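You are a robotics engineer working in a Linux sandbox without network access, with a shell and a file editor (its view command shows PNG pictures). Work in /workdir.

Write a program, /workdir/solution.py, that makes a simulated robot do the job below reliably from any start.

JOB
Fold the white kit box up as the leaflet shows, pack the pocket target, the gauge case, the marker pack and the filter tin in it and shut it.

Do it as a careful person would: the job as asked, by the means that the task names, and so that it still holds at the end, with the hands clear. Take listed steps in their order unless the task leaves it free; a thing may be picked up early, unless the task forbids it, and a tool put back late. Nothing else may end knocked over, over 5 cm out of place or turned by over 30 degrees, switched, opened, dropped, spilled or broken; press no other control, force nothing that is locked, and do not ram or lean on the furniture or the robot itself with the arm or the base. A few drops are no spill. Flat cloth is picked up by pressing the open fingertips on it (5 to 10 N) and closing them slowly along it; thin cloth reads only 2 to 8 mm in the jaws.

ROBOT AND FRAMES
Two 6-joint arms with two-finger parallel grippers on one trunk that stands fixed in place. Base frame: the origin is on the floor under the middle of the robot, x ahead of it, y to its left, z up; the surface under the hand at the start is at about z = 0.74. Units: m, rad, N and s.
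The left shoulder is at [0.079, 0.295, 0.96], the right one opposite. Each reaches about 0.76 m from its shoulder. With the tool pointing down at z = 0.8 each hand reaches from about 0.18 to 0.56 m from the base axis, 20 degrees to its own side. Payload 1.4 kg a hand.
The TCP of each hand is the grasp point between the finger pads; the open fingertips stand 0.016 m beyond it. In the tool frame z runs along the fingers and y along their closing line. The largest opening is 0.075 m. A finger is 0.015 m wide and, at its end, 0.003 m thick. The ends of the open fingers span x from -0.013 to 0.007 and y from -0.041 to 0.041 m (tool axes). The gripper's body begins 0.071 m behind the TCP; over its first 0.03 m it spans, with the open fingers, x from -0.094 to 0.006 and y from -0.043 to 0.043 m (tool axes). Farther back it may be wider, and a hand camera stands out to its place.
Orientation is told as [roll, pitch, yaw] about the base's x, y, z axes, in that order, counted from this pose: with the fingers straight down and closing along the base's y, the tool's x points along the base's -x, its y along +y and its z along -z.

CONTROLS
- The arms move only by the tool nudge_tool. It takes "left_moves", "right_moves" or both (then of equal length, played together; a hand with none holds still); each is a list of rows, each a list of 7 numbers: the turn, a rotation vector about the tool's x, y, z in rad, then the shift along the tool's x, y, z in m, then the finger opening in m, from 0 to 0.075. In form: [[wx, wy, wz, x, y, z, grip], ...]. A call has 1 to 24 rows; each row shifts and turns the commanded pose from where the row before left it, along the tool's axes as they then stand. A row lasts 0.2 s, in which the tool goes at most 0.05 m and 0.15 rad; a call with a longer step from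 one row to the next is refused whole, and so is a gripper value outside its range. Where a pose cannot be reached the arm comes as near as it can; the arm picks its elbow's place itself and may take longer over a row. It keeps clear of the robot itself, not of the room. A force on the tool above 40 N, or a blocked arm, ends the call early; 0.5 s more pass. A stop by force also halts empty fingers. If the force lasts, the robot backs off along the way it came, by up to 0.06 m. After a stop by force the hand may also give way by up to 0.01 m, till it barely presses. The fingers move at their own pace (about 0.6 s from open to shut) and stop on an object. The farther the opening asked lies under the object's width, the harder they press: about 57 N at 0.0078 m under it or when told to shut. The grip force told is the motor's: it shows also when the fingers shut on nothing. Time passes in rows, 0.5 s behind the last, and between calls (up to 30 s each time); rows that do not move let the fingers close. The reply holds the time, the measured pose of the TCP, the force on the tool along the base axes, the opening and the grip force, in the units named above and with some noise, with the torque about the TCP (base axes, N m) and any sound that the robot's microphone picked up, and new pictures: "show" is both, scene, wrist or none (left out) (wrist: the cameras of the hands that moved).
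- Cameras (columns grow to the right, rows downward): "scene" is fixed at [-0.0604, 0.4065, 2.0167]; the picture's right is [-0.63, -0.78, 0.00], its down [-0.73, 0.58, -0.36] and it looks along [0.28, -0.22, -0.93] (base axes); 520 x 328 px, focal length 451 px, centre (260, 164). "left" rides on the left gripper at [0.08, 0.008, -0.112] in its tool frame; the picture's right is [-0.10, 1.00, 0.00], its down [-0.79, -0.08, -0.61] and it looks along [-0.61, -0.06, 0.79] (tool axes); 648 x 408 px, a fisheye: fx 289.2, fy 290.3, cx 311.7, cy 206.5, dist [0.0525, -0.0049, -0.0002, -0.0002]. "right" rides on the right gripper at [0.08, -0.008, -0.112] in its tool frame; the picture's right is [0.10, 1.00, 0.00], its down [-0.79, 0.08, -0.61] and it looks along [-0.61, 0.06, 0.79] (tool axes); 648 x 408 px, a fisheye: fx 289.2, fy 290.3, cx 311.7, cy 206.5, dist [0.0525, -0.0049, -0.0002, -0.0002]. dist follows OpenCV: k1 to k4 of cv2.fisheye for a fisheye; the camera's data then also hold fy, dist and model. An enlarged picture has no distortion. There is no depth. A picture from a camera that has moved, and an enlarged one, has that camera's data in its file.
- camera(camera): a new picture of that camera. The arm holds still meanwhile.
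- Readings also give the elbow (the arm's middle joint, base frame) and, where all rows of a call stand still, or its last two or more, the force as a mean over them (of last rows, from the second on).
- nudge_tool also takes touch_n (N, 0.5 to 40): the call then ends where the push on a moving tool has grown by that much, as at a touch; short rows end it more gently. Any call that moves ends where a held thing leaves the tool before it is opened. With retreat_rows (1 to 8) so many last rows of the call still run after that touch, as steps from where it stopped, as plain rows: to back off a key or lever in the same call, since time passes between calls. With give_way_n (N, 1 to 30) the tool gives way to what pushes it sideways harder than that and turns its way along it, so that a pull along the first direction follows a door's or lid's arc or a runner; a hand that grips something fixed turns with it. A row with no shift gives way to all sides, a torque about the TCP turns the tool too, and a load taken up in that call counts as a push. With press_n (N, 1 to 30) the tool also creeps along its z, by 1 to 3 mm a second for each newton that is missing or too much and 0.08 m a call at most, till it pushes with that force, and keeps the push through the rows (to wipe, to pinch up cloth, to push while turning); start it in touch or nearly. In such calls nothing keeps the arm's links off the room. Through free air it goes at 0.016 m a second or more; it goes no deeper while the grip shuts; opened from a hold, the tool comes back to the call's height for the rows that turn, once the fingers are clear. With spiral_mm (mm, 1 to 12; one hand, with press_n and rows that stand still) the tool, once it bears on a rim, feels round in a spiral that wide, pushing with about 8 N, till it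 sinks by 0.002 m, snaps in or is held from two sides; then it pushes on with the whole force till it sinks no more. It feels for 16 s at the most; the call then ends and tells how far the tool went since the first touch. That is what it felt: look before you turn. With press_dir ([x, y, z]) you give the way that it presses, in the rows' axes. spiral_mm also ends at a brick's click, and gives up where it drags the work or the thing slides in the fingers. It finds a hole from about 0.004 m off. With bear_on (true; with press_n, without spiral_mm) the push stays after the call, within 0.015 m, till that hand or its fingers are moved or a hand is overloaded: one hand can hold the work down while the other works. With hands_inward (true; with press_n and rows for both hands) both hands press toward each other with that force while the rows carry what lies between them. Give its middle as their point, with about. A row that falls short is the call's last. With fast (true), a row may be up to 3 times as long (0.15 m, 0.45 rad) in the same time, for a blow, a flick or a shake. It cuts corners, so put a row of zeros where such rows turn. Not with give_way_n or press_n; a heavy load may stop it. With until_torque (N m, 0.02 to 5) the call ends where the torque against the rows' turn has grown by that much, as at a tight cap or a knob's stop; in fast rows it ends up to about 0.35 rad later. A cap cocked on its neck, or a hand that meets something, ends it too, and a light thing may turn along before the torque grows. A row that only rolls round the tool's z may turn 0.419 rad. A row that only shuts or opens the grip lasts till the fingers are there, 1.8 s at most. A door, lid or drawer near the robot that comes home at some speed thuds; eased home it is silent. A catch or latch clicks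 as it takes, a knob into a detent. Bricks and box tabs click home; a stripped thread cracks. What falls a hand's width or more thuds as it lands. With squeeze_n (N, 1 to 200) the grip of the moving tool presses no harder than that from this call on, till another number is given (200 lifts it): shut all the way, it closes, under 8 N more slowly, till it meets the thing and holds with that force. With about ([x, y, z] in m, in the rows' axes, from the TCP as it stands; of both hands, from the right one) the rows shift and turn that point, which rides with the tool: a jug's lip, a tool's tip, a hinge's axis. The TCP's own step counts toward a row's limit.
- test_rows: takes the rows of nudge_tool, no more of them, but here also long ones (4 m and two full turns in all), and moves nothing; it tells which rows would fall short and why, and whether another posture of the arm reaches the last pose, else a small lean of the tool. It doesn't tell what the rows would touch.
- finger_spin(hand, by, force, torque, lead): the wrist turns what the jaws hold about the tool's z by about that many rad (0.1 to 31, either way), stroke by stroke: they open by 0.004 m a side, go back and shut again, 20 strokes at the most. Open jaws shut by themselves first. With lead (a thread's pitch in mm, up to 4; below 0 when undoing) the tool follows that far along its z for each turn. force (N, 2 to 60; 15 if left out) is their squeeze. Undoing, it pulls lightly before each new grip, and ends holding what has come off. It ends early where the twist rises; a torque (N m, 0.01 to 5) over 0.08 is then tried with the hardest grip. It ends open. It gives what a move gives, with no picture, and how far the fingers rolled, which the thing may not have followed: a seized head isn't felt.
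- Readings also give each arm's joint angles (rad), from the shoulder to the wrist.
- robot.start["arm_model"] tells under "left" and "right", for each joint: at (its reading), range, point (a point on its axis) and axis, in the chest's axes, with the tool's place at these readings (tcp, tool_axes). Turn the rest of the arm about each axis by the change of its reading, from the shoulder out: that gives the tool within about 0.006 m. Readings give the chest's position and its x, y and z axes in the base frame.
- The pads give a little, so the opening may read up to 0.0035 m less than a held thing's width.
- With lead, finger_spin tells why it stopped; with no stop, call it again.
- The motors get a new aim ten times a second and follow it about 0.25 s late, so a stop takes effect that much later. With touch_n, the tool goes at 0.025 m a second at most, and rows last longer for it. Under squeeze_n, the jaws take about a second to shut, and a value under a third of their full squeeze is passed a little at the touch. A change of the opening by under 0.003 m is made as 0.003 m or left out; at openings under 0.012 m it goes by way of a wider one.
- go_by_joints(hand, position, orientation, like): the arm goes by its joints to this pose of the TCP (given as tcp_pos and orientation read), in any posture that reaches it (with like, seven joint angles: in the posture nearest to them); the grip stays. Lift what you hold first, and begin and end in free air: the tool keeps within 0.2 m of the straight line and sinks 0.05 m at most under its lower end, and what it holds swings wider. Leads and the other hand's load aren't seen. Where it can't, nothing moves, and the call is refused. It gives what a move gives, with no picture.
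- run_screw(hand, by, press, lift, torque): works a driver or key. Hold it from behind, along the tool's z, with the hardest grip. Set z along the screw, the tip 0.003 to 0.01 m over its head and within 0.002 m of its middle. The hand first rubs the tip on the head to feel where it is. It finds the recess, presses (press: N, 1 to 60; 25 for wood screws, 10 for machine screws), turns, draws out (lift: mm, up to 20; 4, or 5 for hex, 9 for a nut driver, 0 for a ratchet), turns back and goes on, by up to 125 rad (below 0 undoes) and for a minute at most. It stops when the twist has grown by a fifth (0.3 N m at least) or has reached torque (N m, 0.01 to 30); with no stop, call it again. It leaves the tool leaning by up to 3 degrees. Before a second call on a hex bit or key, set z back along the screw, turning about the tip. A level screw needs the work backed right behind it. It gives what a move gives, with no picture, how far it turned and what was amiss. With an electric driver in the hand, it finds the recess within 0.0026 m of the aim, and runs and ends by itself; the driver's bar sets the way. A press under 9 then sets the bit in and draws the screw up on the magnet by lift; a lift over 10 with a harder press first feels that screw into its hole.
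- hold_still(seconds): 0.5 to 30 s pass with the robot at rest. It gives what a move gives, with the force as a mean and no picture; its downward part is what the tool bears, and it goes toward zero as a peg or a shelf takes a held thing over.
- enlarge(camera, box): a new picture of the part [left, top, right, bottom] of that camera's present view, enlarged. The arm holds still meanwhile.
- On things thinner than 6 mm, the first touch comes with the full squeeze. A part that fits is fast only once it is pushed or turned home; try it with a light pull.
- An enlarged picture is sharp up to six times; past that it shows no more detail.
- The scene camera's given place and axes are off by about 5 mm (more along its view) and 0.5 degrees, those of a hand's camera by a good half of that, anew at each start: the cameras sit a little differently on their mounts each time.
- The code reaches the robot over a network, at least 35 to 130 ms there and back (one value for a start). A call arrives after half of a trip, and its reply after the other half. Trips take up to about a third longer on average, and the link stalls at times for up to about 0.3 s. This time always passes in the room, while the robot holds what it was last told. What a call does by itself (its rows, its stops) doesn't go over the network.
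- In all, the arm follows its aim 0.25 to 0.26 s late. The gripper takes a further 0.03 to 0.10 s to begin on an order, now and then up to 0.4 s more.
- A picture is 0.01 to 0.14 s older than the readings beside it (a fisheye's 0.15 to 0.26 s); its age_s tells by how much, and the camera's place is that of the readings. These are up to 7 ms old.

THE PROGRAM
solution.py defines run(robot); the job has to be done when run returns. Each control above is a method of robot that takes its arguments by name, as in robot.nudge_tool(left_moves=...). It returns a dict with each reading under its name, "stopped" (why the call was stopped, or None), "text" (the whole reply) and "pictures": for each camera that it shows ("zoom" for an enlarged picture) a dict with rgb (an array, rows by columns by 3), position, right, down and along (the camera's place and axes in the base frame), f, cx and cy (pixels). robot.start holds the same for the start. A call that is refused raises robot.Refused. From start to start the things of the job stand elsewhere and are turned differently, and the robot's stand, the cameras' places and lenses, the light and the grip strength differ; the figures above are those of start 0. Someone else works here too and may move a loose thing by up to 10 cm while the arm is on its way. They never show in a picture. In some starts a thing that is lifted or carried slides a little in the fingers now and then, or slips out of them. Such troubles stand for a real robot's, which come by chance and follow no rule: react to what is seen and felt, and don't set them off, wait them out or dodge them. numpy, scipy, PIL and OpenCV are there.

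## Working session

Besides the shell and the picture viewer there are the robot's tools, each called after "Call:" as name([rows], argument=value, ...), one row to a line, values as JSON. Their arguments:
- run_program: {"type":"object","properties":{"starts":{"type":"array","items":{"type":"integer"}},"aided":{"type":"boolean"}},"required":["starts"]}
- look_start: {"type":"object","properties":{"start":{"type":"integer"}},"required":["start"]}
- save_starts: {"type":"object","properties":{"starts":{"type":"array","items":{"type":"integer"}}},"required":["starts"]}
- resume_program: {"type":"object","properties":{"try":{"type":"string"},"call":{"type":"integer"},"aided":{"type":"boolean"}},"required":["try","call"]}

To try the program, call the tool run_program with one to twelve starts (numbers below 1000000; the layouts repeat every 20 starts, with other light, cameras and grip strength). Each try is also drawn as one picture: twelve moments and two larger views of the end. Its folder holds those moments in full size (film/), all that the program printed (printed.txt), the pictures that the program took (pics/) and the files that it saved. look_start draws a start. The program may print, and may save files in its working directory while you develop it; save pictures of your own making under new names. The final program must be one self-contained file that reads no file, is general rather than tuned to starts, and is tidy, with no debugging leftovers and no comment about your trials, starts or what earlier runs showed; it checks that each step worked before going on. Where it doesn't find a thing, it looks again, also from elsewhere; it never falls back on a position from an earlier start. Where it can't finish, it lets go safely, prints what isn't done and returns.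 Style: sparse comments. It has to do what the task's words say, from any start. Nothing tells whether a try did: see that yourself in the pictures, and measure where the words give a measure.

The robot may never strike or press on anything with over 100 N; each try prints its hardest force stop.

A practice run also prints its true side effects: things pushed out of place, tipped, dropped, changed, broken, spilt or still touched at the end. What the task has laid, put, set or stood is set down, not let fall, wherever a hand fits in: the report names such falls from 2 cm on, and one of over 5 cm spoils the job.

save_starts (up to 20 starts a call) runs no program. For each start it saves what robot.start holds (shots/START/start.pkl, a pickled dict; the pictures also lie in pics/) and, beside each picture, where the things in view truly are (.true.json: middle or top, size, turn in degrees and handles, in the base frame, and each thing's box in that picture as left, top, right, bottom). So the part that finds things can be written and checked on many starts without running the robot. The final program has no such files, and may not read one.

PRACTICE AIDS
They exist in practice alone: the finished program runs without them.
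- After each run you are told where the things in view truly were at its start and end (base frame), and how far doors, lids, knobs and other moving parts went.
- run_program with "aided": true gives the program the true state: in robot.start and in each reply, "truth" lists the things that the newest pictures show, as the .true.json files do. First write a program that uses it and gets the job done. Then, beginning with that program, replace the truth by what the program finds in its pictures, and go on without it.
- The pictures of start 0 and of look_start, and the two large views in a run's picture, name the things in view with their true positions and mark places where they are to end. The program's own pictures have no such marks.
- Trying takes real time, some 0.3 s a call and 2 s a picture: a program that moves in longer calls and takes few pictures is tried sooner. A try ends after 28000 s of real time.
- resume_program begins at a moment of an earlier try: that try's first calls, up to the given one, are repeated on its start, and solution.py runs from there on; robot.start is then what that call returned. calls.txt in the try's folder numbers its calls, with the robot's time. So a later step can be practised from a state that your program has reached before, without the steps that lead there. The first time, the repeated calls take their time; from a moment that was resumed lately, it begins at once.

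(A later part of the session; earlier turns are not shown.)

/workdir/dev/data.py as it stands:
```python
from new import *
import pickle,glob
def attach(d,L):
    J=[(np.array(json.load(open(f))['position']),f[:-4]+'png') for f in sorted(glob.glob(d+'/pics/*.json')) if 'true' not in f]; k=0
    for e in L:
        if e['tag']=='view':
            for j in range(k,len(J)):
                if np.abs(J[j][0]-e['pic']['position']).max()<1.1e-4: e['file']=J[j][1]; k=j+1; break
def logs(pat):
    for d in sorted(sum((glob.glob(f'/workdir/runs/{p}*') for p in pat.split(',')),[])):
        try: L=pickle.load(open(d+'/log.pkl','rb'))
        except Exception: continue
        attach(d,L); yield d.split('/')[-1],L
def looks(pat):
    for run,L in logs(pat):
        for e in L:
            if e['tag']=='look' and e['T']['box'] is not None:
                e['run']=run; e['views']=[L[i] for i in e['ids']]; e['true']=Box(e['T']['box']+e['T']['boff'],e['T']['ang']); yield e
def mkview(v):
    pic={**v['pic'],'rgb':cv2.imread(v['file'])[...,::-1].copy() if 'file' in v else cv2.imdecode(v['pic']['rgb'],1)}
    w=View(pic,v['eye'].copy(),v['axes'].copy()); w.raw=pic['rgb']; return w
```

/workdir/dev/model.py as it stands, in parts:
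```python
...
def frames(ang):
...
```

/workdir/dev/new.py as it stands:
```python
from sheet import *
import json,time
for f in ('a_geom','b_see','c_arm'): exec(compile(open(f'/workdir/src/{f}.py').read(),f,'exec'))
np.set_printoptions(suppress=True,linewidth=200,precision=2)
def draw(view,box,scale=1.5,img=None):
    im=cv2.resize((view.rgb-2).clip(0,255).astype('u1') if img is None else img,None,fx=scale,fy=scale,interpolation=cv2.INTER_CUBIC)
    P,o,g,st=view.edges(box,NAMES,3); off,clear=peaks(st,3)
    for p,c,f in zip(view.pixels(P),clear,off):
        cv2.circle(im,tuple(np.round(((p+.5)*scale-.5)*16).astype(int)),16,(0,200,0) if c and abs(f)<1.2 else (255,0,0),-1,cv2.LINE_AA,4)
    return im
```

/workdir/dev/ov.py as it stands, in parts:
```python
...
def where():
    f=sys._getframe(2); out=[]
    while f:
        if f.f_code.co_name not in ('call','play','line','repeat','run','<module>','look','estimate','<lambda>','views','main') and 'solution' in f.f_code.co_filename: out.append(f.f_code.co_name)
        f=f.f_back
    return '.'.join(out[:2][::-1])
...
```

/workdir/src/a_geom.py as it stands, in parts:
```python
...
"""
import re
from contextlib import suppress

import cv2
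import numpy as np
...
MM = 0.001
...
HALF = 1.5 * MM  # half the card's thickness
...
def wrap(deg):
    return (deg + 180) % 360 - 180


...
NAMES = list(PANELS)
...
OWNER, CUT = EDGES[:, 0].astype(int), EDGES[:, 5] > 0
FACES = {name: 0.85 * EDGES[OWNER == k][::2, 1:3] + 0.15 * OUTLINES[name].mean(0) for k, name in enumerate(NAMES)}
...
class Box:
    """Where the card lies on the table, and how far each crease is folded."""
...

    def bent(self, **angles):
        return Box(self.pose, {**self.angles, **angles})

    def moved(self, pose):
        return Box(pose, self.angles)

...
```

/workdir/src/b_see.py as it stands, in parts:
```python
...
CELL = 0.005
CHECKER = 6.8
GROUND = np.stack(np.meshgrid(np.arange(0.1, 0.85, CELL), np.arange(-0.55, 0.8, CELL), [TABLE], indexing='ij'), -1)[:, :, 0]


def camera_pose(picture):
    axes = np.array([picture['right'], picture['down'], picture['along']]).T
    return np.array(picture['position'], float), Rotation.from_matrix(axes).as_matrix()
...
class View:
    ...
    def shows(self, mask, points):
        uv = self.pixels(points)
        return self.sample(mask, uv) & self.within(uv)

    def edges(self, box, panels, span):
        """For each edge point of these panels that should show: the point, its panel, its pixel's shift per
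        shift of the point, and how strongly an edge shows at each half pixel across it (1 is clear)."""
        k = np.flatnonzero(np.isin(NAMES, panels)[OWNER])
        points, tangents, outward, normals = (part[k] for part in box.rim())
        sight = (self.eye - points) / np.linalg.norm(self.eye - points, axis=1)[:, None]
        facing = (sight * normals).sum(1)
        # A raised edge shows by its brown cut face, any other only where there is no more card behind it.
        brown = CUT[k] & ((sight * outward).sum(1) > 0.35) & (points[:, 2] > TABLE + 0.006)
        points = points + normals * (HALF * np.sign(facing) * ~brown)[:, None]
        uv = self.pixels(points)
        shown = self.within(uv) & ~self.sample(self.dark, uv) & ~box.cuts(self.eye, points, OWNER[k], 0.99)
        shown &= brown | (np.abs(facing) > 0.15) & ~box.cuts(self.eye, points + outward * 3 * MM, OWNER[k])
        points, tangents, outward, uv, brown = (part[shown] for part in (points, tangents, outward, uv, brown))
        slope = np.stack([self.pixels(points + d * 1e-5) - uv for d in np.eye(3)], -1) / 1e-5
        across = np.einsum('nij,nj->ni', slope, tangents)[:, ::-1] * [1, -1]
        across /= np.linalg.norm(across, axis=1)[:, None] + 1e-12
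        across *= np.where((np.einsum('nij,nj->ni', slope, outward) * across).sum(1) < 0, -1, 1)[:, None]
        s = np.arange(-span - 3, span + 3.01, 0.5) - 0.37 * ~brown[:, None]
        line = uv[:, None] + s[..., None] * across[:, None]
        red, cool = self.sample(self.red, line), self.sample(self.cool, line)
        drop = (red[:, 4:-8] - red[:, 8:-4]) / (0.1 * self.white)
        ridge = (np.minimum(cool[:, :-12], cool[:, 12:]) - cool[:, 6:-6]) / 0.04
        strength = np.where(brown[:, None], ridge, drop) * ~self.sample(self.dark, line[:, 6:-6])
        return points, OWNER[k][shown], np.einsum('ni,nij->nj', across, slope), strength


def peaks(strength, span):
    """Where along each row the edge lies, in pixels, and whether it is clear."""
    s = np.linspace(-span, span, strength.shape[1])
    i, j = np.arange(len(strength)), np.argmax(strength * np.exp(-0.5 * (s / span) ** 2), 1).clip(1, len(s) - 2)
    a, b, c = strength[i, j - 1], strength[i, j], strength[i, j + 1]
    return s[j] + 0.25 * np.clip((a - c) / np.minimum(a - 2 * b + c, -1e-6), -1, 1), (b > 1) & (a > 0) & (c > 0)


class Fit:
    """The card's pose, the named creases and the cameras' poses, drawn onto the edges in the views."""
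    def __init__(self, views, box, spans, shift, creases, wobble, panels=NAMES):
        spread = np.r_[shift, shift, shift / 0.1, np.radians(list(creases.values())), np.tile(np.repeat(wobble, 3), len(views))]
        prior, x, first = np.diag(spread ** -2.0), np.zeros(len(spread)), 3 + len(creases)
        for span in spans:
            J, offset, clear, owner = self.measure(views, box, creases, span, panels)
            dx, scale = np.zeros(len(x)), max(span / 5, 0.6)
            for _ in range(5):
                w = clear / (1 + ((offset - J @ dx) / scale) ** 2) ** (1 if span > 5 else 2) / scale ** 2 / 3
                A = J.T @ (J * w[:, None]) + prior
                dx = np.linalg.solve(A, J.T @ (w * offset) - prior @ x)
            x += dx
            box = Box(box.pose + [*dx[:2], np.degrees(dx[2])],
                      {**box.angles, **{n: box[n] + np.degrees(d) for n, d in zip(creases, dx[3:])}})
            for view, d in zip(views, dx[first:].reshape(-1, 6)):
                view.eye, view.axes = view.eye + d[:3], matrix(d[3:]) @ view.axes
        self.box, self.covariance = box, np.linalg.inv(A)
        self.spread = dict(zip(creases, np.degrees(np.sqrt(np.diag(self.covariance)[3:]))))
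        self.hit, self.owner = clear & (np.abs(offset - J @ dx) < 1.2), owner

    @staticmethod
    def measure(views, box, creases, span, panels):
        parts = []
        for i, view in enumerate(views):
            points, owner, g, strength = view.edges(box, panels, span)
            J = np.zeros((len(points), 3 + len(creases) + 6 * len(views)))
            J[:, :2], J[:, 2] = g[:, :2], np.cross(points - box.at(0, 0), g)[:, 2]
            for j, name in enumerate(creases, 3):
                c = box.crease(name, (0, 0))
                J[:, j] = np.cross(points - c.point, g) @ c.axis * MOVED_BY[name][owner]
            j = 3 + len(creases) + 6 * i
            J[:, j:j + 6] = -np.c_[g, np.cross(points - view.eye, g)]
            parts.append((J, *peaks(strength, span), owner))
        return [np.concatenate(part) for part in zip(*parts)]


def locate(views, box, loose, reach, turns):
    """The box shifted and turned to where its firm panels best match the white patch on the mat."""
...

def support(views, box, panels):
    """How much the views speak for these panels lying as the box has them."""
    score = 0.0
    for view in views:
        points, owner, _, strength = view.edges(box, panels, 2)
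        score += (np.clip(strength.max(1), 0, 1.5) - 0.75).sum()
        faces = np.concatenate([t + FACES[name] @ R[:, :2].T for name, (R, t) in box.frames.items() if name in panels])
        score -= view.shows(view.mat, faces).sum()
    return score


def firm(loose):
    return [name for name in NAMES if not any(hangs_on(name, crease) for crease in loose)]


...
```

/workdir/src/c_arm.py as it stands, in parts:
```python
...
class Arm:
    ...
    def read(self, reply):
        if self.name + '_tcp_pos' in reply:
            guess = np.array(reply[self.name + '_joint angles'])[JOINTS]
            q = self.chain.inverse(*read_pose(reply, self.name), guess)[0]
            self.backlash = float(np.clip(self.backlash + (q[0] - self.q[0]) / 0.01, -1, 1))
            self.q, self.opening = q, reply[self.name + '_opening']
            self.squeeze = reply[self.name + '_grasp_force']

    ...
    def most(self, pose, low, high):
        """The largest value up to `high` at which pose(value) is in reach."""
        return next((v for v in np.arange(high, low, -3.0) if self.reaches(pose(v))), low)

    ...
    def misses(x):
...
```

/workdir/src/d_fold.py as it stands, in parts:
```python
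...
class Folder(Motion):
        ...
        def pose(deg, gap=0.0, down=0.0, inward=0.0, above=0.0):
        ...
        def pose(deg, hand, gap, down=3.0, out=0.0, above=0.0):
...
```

View /tmp/a.png

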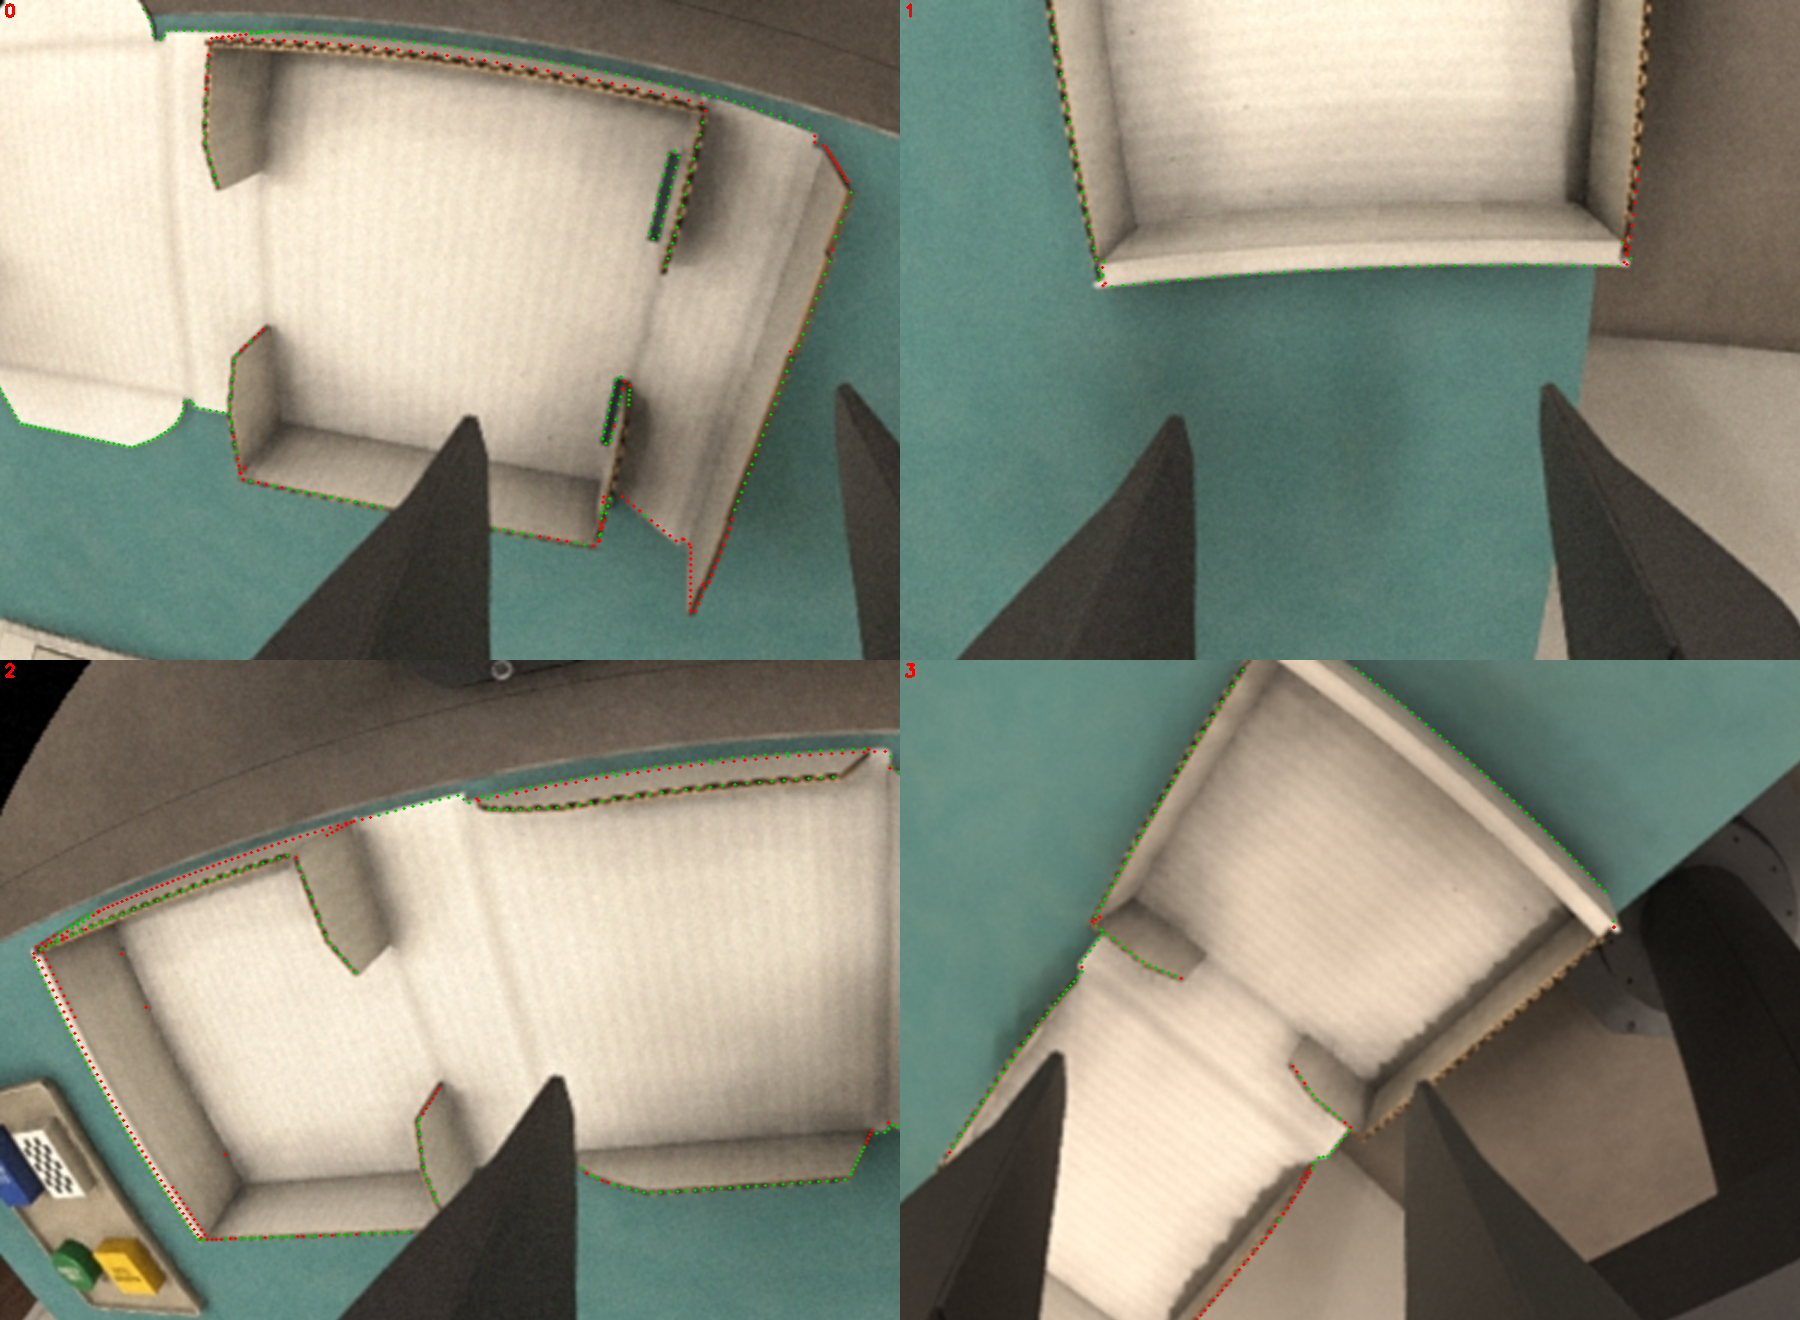

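```bash
cd /workdir/src; python3 - <<'E'
p='a_geom.py'; s=open(p).read()
def rep(a,b):
    global s
    assert s.count(a)==1,a
    s=s.replace(a,b)
rep('''    def bent(self, **angles):
''','''    def bent(self, roll=None, **angles):
        if roll is not None:
            top = np.interp(roll, (0, 15, 50, 115, 180), (0, 4, 5, 39, 81))
            angles.update(top=top, inner=roll - top)
''')
rep("import re\nfrom contextlib import suppress\n","import re\nfrom contextlib import suppress\nfrom itertools import product\n")
open(p,'w').write(s)
p='b_see.py'; s=open(p).read()
rep('''        points = points + normals * (HALF * np.sign(facing) * ~brown)[:, None]
''','''        points = points + normals * (HALF * np.sign(facing) * ~brown)[:, None] + outward * (MM * ~CUT[k])[:, None]
''')
rep("shown &= brown | (np.abs(facing) > 0.15) & ~box.cuts","shown &= brown | (np.where(CUT[k], np.abs(facing), -facing) > 0.15) & ~box.cuts")
a=s.index('def support'); b=s.index('def firm')
s=s[:a]+'''def support(views, box, panels, span):
    """How much the views speak for these panels lying as the box has them."""
    score = 0.0
    faces = np.concatenate([t + FACES[name] @ R[:, :2].T for name, (R, t) in box.frames.items() if name in panels])
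    for view in views:
        offset, clear = peaks(view.edges(box, panels, span)[3], span)
        score += (clear * np.exp(-2 * (offset / span) ** 2) - 0.35).sum() - view.shows(view.mat, faces).sum()
    return score


def scan(views, box, creases, panels):
    """The box with these creases, one or two, at the angles that the views speak for most."""
    ranges = [RANGES[name.rstrip('LR')] for name in creases]
    boxes = (box.bent(**dict(zip(creases, angles))) for angles in product(*ranges))
    return max(boxes, key=lambda box: support(views, box, panels, 3 * len(creases)))


def measure(views, box, groups, reach, turns):
    """Fit the box to the views, knowing nothing of the creases in these groups."""
    groups = [(group,) if isinstance(group, str) else group for group in groups]
    loose = [name.replace('roll', 'top') for group in groups for name in group]
    box = Fit(views, locate(views, box, loose, reach, turns), (14, 8, 4), 0.01, {}, WOBBLE, firm(loose)).box
    creases = {name: 2 for name in NAMES[1:] if abs(box[name]) > 3}
    for group in groups:
        known = firm(loose)
        for name in group:
            creases[name.replace('roll', 'inner')] = 8
            loose.remove(name.replace('roll', 'top'))
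        box = scan(views, box, group, [name for name in firm(loose) if name not in known])
    creases.pop('top', None)
    return Fit(views, box, (6, 4, 3, 2), 0.003, creases, WOBBLE)


'''+s[b:]
rep("CHECKER = 6.8\n","""CHECKER = 6.8
WOBBLE = (0.001, 0.003)  # how far a calibrated hand camera may be off, in m and rad
RANGES = {'side': range(0, 125, 3), 'fear': range(-60, 140, 4), 'bear': range(-60, 140, 4), 'wing': range(0, 125, 3),
          'flap': range(0, 125, 4), 'front': range(0, 91, 6), 'roll': range(0, 181, 9),
          'back': range(0, 91, 5), 'lid': range(0, 100, 5)}
""")
rep("J, offset, clear, owner = self.measure(","J, offset, clear, owner = self.misses(")
rep("    def measure(views, box, creases, span, panels):","    def misses(views, box, creases, span, panels):")
open(p,'w').write(s)
E
cd ../dev; cat > t26.py <<'E'
from data import *
def groups(C):
    if C and not all(isinstance(c,str) for c in C): return C
    if 'front' in C: return [('front','roll')]
    if 'back' in C: return [('back','lid')]+['flap']*('flap' in C)
    return [c for c in C if 'side' in c]+[c for c in C if 'side' not in c]
sub=[int(c) for c in sys.argv[3]] if len(sys.argv)>3 else (0,1,2)
for e in list(looks(sys.argv[1]))[eval('np.s_['+sys.argv[2]+']')]:
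    V=[mkview(v) for i,v in enumerate(e['views']) if i in sub]; t=e['true']; prior=Box(*e['prior']); t0=time.time(); C=e['args'][0]
    rng=np.random.default_rng(e['n']); prior=prior.moved(t.pose+rng.uniform(-1,1,3)*[.03,.03,8])
    f=measure(V,prior,groups(C),.06,np.arange(-12,13,3)); b=f.box
    d=np.r_[(b.pose-t.pose)[:2]*1e3,wrap(b.pose[2]-t.pose[2])].round(1)
    N=[n for n in NAMES[1:]+['roll'] if n not in('top','inner') and (n in str(groups(C)) or abs(b[n]-t[n])>4)]
    print(e['run'][:3],e['n'],d,f'{f.hit.mean():.2f}',' '.join(f'{n} {t[n]:.0f}{b[n]-t[n]:+.0f}'+'<<'*int(abs(b[n]-t[n])>4) for n in N),f'{time.time()-t0:.1f}s')
E
(./py t26.py 098_start6 :24 > /tmp/o1.txt 2>&1 &  ./py t26.py 099,100 : > /tmp/o2.txt 2>&1; wait); cat /tmp/o1.txt /tmp/o2.txt
```

```text
098 27 [ 0.8 -0.7  0.2] 1.00  0.4s
098 38 [ 0.4 -0.4  0.2] 1.00 sideR 18-0 fearR 0+1 bearR 0+1 1.3s
098 48 [ 0.3 -0.3 -0. ] 0.96 sideR 35+0 fearR -0+1 bearR 0+1 1.3s
098 67 [1.1 0.4 0.1] 0.99 sideR 77+1 fearR -1+0 bearR -1+1 1.0s
098 79 [0.9 0.5 0. ] 0.98 sideR 91+1 fearR -30-0 bearR -30-0 1.1s
098 91 [ 0.3  1.  -0.1] 0.95 sideR 90+1 0.7s
098 102 [ 0.8  1.1 -0. ] 0.96 sideL 9+0 fearL 0+0 bearL 0-1 1.5s
098 113 [0.3 0.5 0.6] 0.97 sideL 17+0 fearL 0-0 bearL 0-0 1.5s
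098 127 [0.5 0.3 0.2] 0.95 sideL 79+0 fearL -1+0 bearL -1+0 1.7s
098 140 [1.1 0.6 0.1] 0.94 sideL 94+1 fearL -39-0 bearL -39-1 1.5s
098 152 [1.2 1.1 0.1] 0.94 sideL 90+1 0.7s
098 158 [1.  1.1 0.2] 0.95 sideL 90+1 fearL -39-0 0.9s
098 171 [0.9 0.3 0.4] 0.96 sideL 90+1 fearL 87+1 0.9s
098 184 [0.4 0.4 0.5] 0.95 sideR 89+1 fearR 89+1 1.0s
098 187 [0.9 0.7 0.4] 0.94 sideR 89+1 bearR -30+0 0.9s
098 200 [0.3 1.  0.5] 0.94 sideR 89+1 bearR 88+0 0.8s
098 213 [1.5 0.9 0.5] 0.94 sideL 91+1 bearL 89+1 0.8s
098 216 [1.2 1.  0.5] 0.93 front 0+1 roll -0-1 4.9s
098 227 [1.3 1.  0.5] 0.93 front -0+0 roll 16-1 3.5s
098 243 [0.8 1.  0.4] 0.86 front 45+2 roll 48-2 3.5s
098 269 [1.2 2.2 0.3] 0.86 front 52+2 roll 117+0 3.1s
098 299 [ 1.4  2.3 -0.2] 0.89 front 52+2 roll 117-1 3.1s
098 329 [ 0.9  1.8 -0.1] 0.85 front 52+3 fearR 93-4<< roll 117-2 3.0s
098 359 [ 0.9  2.1 -0. ] 0.84 front 52+2 roll 117-0 3.1s
099 216 [1.2 0.9 0.6] 0.94 front 0+1 roll -0-1 3.8s
099 227 [1.2 0.7 0.4] 0.92 front -0+0 roll 16-1 3.6s
099 245 [1.1 0.8 0.3] 0.87 front 44+2 roll 49-2 3.2s
099 270 [0.5 0.4 0.1] 0.81 front 90-2 roll 179-86<< 3.4s
099 277 [0.8 1.9 0.1] 0.91 sideR 91+1 0.6s
099 291 [ 0.2 -1.1  0.2] 0.93 sideR 90+0 0.6s
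099 294 [0.2 1.  0.1] 0.89 wingR 0+0 0.6s
099 305 [-0.5  1.7  0.2] 0.88 wingR 10-0 0.7s
099 316 [-0.9  1.6  0.2] 0.89 wingR 15+0 0.9s
099 329 [-0.8  1.5  0.4] 0.86 wingR 97+1 0.8s
099 340 [-0.8  1.8  0.4] 0.87 wingL 19-0 0.5s
099 353 [-0.1  1.7  0.7] 0.84 wingL 58+1 0.8s
099 366 [-0.   1.   0.7] 0.82 wingL 60+1 0.9s
099 379 [-0.3  1.2  0.5] 0.83 wingL 62+1 0.6s
099 392 [-0.1  1.  -0.1] 0.82 wingL 65+1 0.5s
100 294 [0.3 0.7 0.1] 0.88 wingR 0+0 0.5s
100 305 [-0.3  1.5  0.2] 0.89 wingR 10+0 0.5s
100 316 [0.  1.7 0.5] 0.89 wingR 16+0 0.5s
100 329 [-0.5  1.7 -0.1] 0.83 wingR 96+1 0.5s
100 340 [-0.5  1.6 -0.2] 0.84 wingL 18-0 0.5s
100 353 [-0.1  1.9  0.1] 0.79 wingL 95+0 0.5s
100 364 [-0.1  2.   0. ] 0.77 flap 20-1 0.5s
100 376 [-0.7  1.6 -0.2] 0.78 flap 66+1 0.5s
100 379 [-0.6  0.1 -0.1] 0.89 sideR 90+1 0.6s
100 382 [-6.3 12.7  8.8] 0.09 back -0+92<< lid 0+85<< flap 66+46<< 4.5s
100 398 [0.3 0.8 0.2] 0.80 back 40-0 lid -0+0 flap 49-0 5.5s
100 407 [1.1 3.9 0. ] 0.82 back 37+2 lid -1-2 5.2s
100 458 [1.9 3.5 0.1] 0.80 back 36+2 lid -1-2 flap 48-13<< 4.3s
100 494 [1.5 3.1 0.4] 0.87 back 88+1 lid 94+1 flap 86-18<< 4.1s
```

```bash
cd /workdir/src; wc -l *.py; cat a_geom.py
```

```text
  242 a_geom.py
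  266 b_see.py
  315 c_arm.py
  272 d_fold.py
  493 e_job.py
 1588 total
"""Fold the white kit box, pack the four goods in it and shut it.

The hand cameras fit a hinged model of the card to its edges. Every step looks
first, acts on what it saw, and is done again until a new look shows it done.
Box coordinates are in mm from the middle of the base: X to its right side,
Y to the lid, Z up from the table. Angles are in degrees unless they are joints.
"""
import re
from contextlib import suppress
from itertools import product

import cv2
import numpy as np
from scipy.ndimage import distance_transform_edt, map_coordinates
from scipy.optimize import least_squares
from scipy.spatial.transform import Rotation

MM = 0.001
TABLE = 0.74
HALF = 1.5 * MM  # half the card's thickness
UP = np.array([0.0, 0.0, 1.0])
DOWN = np.diag([-1.0, 1.0, -1.0])  # the tool's axes at orientation zero


class Fault(Exception):
    """A move was refused, stopped or fell short."""


class Unfinished(Exception):
    """A step cannot be completed."""


# ---------------------------------------------------------------- geometry

def sin(deg):
    return np.sin(np.radians(deg))


def cos(deg):
    return np.cos(np.radians(deg))


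def wrap(deg):
    return (deg + 180) % 360 - 180


def norm(v):
    return float(np.linalg.norm(v))


def unit(v):
    return np.asarray(v, float) / norm(v)


def skew(a):
    return np.array([[0, -a[2], a[1]], [a[2], 0, -a[0]], [-a[1], a[0], 0]])


def matrix(rotvec):
    return Rotation.from_rotvec(np.asarray(rotvec, float)).as_matrix()


def rotvec(R):
    return Rotation.from_matrix(R).as_rotvec()


def about(axis, deg):
    K = skew(axis)
    return np.eye(3) + sin(deg) * K + (1 - cos(deg)) * K @ K


def tool(along, camera_side):
    """Tool axes with the fingers along one direction and the camera toward another."""
    z = unit(along)
    x = unit(camera_side - z * (z @ camera_side))
    return np.array([x, np.cross(z, x), z]).T


def inside(polygon, xy):
    a, b = polygon, np.roll(polygon, -1, 0)
    x, y = xy[:, :1], xy[:, 1:2]
    rise = np.where(b[:, 1] == a[:, 1], 1, b[:, 1] - a[:, 1])
    crossing = a[:, 0] + (y - a[:, 1]) * (b[:, 0] - a[:, 0]) / rise
    return (((a[:, 1] > y) != (b[:, 1] > y)) & (x < crossing)).sum(1) % 2 == 1


# ---------------------------------------------------------------- the card

def blank_panels():
    """name: (parent, a point of its crease, the crease's axis, its outline on the flat blank)"""
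    def both(*half):
        return list(half) + [(-x, y) for x, y in half[::-1]]

    panels = {
        'base': (None, None, None, both((91.5, -86.5), (91.5, 86.5))),
        'front': ('base', (0, -86.5), (-1, 0), both((92.5, -134.7), (92.5, -94), (91.2, -86.5))),
        'top': ('front', (0, -134.7), (-1, 0), both((88.7, -141.5), (88.7, -134.7))),
        'inner': ('top', (0, -141.5), (-1, 0), both(
            (32, -187.1), (34.5, -190.1), (65.5, -190.1), (68, -187.1), (85.7, -187.1), (88.7, -141.5))),
        'back': ('base', (0, 86.5), (1, 0), both((91.1, 86.5), (91.1, 134.7))),
        'lid': ('back', (0, 134.7), (1, 0), both((87.3, 134.7), (87.3, 297.5))),
        'flap': ('lid', (0, 297.7), (1, 0), both((81.6, 297.5), (70.3, 335.8))),
    }
    side = [(91.5, -83.2), (139, -83.2), (139, 83.2), (91.5, 83.2)]
    front_ear = [(94, -142.9), (127.2, -142.9), (137.1, -122.8), (137.1, -83.2), (94, -83.2)]
    back_ear = [(93.8, 83.2), (137.1, 83.2), (137.1, 118.3), (127, 138.4), (93.8, 138.4)]
    wing = [(87.3, 140), (95, 141.8), (105.4, 149.6), (116.7, 164.8), (126.4, 183.8), (126.4, 274), (87.3, 290)]
    for end, s in (('R', 1), ('L', -1)):
        def mirror(outline):
            return [(s * x, y) for x, y in outline][::s]
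        panels['side' + end] = ('base', (s * 91.5, 0), (0, -s), mirror(side))
        panels['fear' + end] = ('side' + end, (0, -83.2), (-1, 0), mirror(front_ear))
        panels['bear' + end] = ('side' + end, (0, 83.2), (1, 0), mirror(back_ear))
        panels['wing' + end] = ('lid', (s * 87, 0), (0, -s), mirror(wing))
    return panels


PANELS = blank_panels()
NAMES = list(PANELS)
OUTLINES = {name: np.array(panel[3]) * MM for name, panel in PANELS.items()}
SLOTS = [np.array([(a, -77.5), (b, -77.5), (b, -81.5), (a, -81.5)]) * MM for a, b in ((32, 68), (-68, -32))]


def hangs_on(panel, crease):
    return panel is not None and (panel == crease or hangs_on(PANELS[panel][0], crease))


def edge_samples(step=4 * MM):
    """Rows (panel, x, y, tangent x, tangent y, is it cut or a crease) round the panels of the flat blank."""
    rows = []
    for k, name in enumerate(NAMES):
        for outline in [OUTLINES[name]] + (SLOTS if name == 'base' else []):
            for a, b in zip(outline, np.roll(outline, -1, 0)):
                n, t = round(norm(b - a) / step), unit(b - a)
                for f in (np.arange(n) + 0.5) / max(n, 1):
                    p = a + f * (b - a)
                    beyond = (p + 0.3 * MM * np.array([t[1], -t[0]]))[None]
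                    joined = any(inside(OUTLINES[other], beyond)[0] for other in NAMES if other != name)
                    rows.append((k, *p, *t, not joined))
    return np.array(rows)


EDGES = edge_samples()
OWNER, CUT = EDGES[:, 0].astype(int), EDGES[:, 5] > 0
FACES = {name: 0.85 * EDGES[OWNER == k][::2, 1:3] + 0.15 * OUTLINES[name].mean(0) for k, name in enumerate(NAMES)}
MOVED_BY = {crease: np.array([hangs_on(name, crease) for name in NAMES]) for crease in NAMES}


class Crease:
    """A point of a crease, its axis, and how far from it a panel's edge lies."""

    def __init__(self, point, axis, up, width):
        self.point, self.axis, self.up, self.width = point, axis, up, width
        self.out = np.cross(up, axis)

    def way(self, deg):
        return self.out * cos(deg) + self.up * sin(deg)

    def edge(self, deg):
        return self.point + self.width * self.way(deg) - HALF * self.way(deg + 90)


class Box:
    """Where the card lies on the table, and how far each crease is folded."""

    def __init__(self, pose, angles=()):
        self.pose = np.array(pose, float)
        self.angles = {**dict.fromkeys(NAMES[1:], 0.0), **dict(angles)}
        self.R = about(UP, self.pose[2])
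        self.frames = {'base': (self.R, self.at(0, 0, 1.5))}
        for name in NAMES[1:]:
            parent, point, axis, _ = PANELS[name]
            R, t = self.frames[parent]
            Q, o = about([*axis, 0], self.angles[name]), np.r_[point, 0] * MM
            self.frames[name] = (R @ Q, t + R @ (o - Q @ o))

    def __getitem__(self, name):
        """A crease's angle; 'roll' is the wall top and the inner wall together."""
        return self.angles['top'] + self.angles['inner'] if name == 'roll' else self.angles[name]

    def bent(self, roll=None, **angles):
        if roll is not None:
            top = np.interp(roll, (0, 15, 50, 115, 180), (0, 4, 5, 39, 81))
            angles.update(top=top, inner=roll - top)
        return Box(self.pose, {**self.angles, **angles})

    def moved(self, pose):
        return Box(pose, self.angles)

    def at(self, X, Y, Z=0.0):
        return np.r_[self.pose[:2], TABLE] + self.way(X, Y, Z) * MM

    def way(self, X, Y, Z=0.0):
        return self.R @ np.array([X, Y, Z], float)

    def local(self, p):
        return (p - self.at(0, 0)) @ self.R / MM

    def on(self, name, X, Y, Z=0.0):
        """Where a point of the flat blank has gone with its panel, and that panel's axes."""
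        R, t = self.frames[name]
        return t + R @ np.array([X, Y, Z]) * MM, R

    def crease(self, name, edge):
        parent, point, axis, _ = ('front', (0, -139), (-1, 0), None) if name == 'roll' else PANELS[name]
        point, axis, edge = np.r_[point, 0.0], np.r_[axis, 0.0], np.r_[edge, 0.0]
        foot = point + axis * ((edge - point) @ axis)
        p, R = self.on(parent, *foot)
        return Crease(p, R @ axis, R @ UP, norm(edge - foot) * MM)

    def rim(self):
        """Points of the panels' edges, with their tangents, outward directions and panel normals."""
        R, t = (np.array(v)[OWNER] for v in zip(*self.frames.values()))
        points = t + np.einsum('nij,nj->ni', R[:, :, :2], EDGES[:, 1:3])
        tangents = np.einsum('nij,nj->ni', R[:, :, :2], EDGES[:, 3:5])
        return points, tangents, np.cross(tangents, R[:, :, 2]), R[:, :, 2]

    def shadow(self, eye, panels, cell, n):
        """What these panels hide of the table from the eye, on a grid round the base's middle."""
        shape = np.zeros((2 * n + 1,) * 2, 'u1')
        for name in panels:
            R, t = self.frames[name]
            rays = t + OUTLINES[name] @ R[:, :2].T - eye
            corners = eye + rays * (eye[2] - TABLE) / np.maximum(-rays[:, 2:], 0.02) - self.at(0, 0)
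            cv2.fillPoly(shape, [np.round((corners[:, 1::-1] / cell + n) * 16).astype('i4')], 1, shift=4)
        return shape > 0

    def cuts(self, eye, points, owner=None, reach=np.inf):
        """Whether the card crosses the rays through these points, within `reach` times their length."""
        hit = np.zeros(len(points), bool)
        for k, (name, (R, t)) in enumerate(self.frames.items()):
            e, Q = (eye - t) @ R, (points - t) @ R
            drop = e[2] - Q[:, 2]
            s = e[2] / np.where(np.abs(drop) < 1e-9, 1e-9, drop)
            xy = e[:2] + s[:, None] * (Q[:, :2] - e[:2])
            outline = OUTLINES[name]
            near = (s > 0) & (s < reach) & ~hit & (xy > outline.min(0)).all(1) & (xy < outline.max(0)).all(1)
            if owner is not None:
                near &= owner != k
            if near.any():
                hit[near] = inside(outline, xy[near])
        return hit
```

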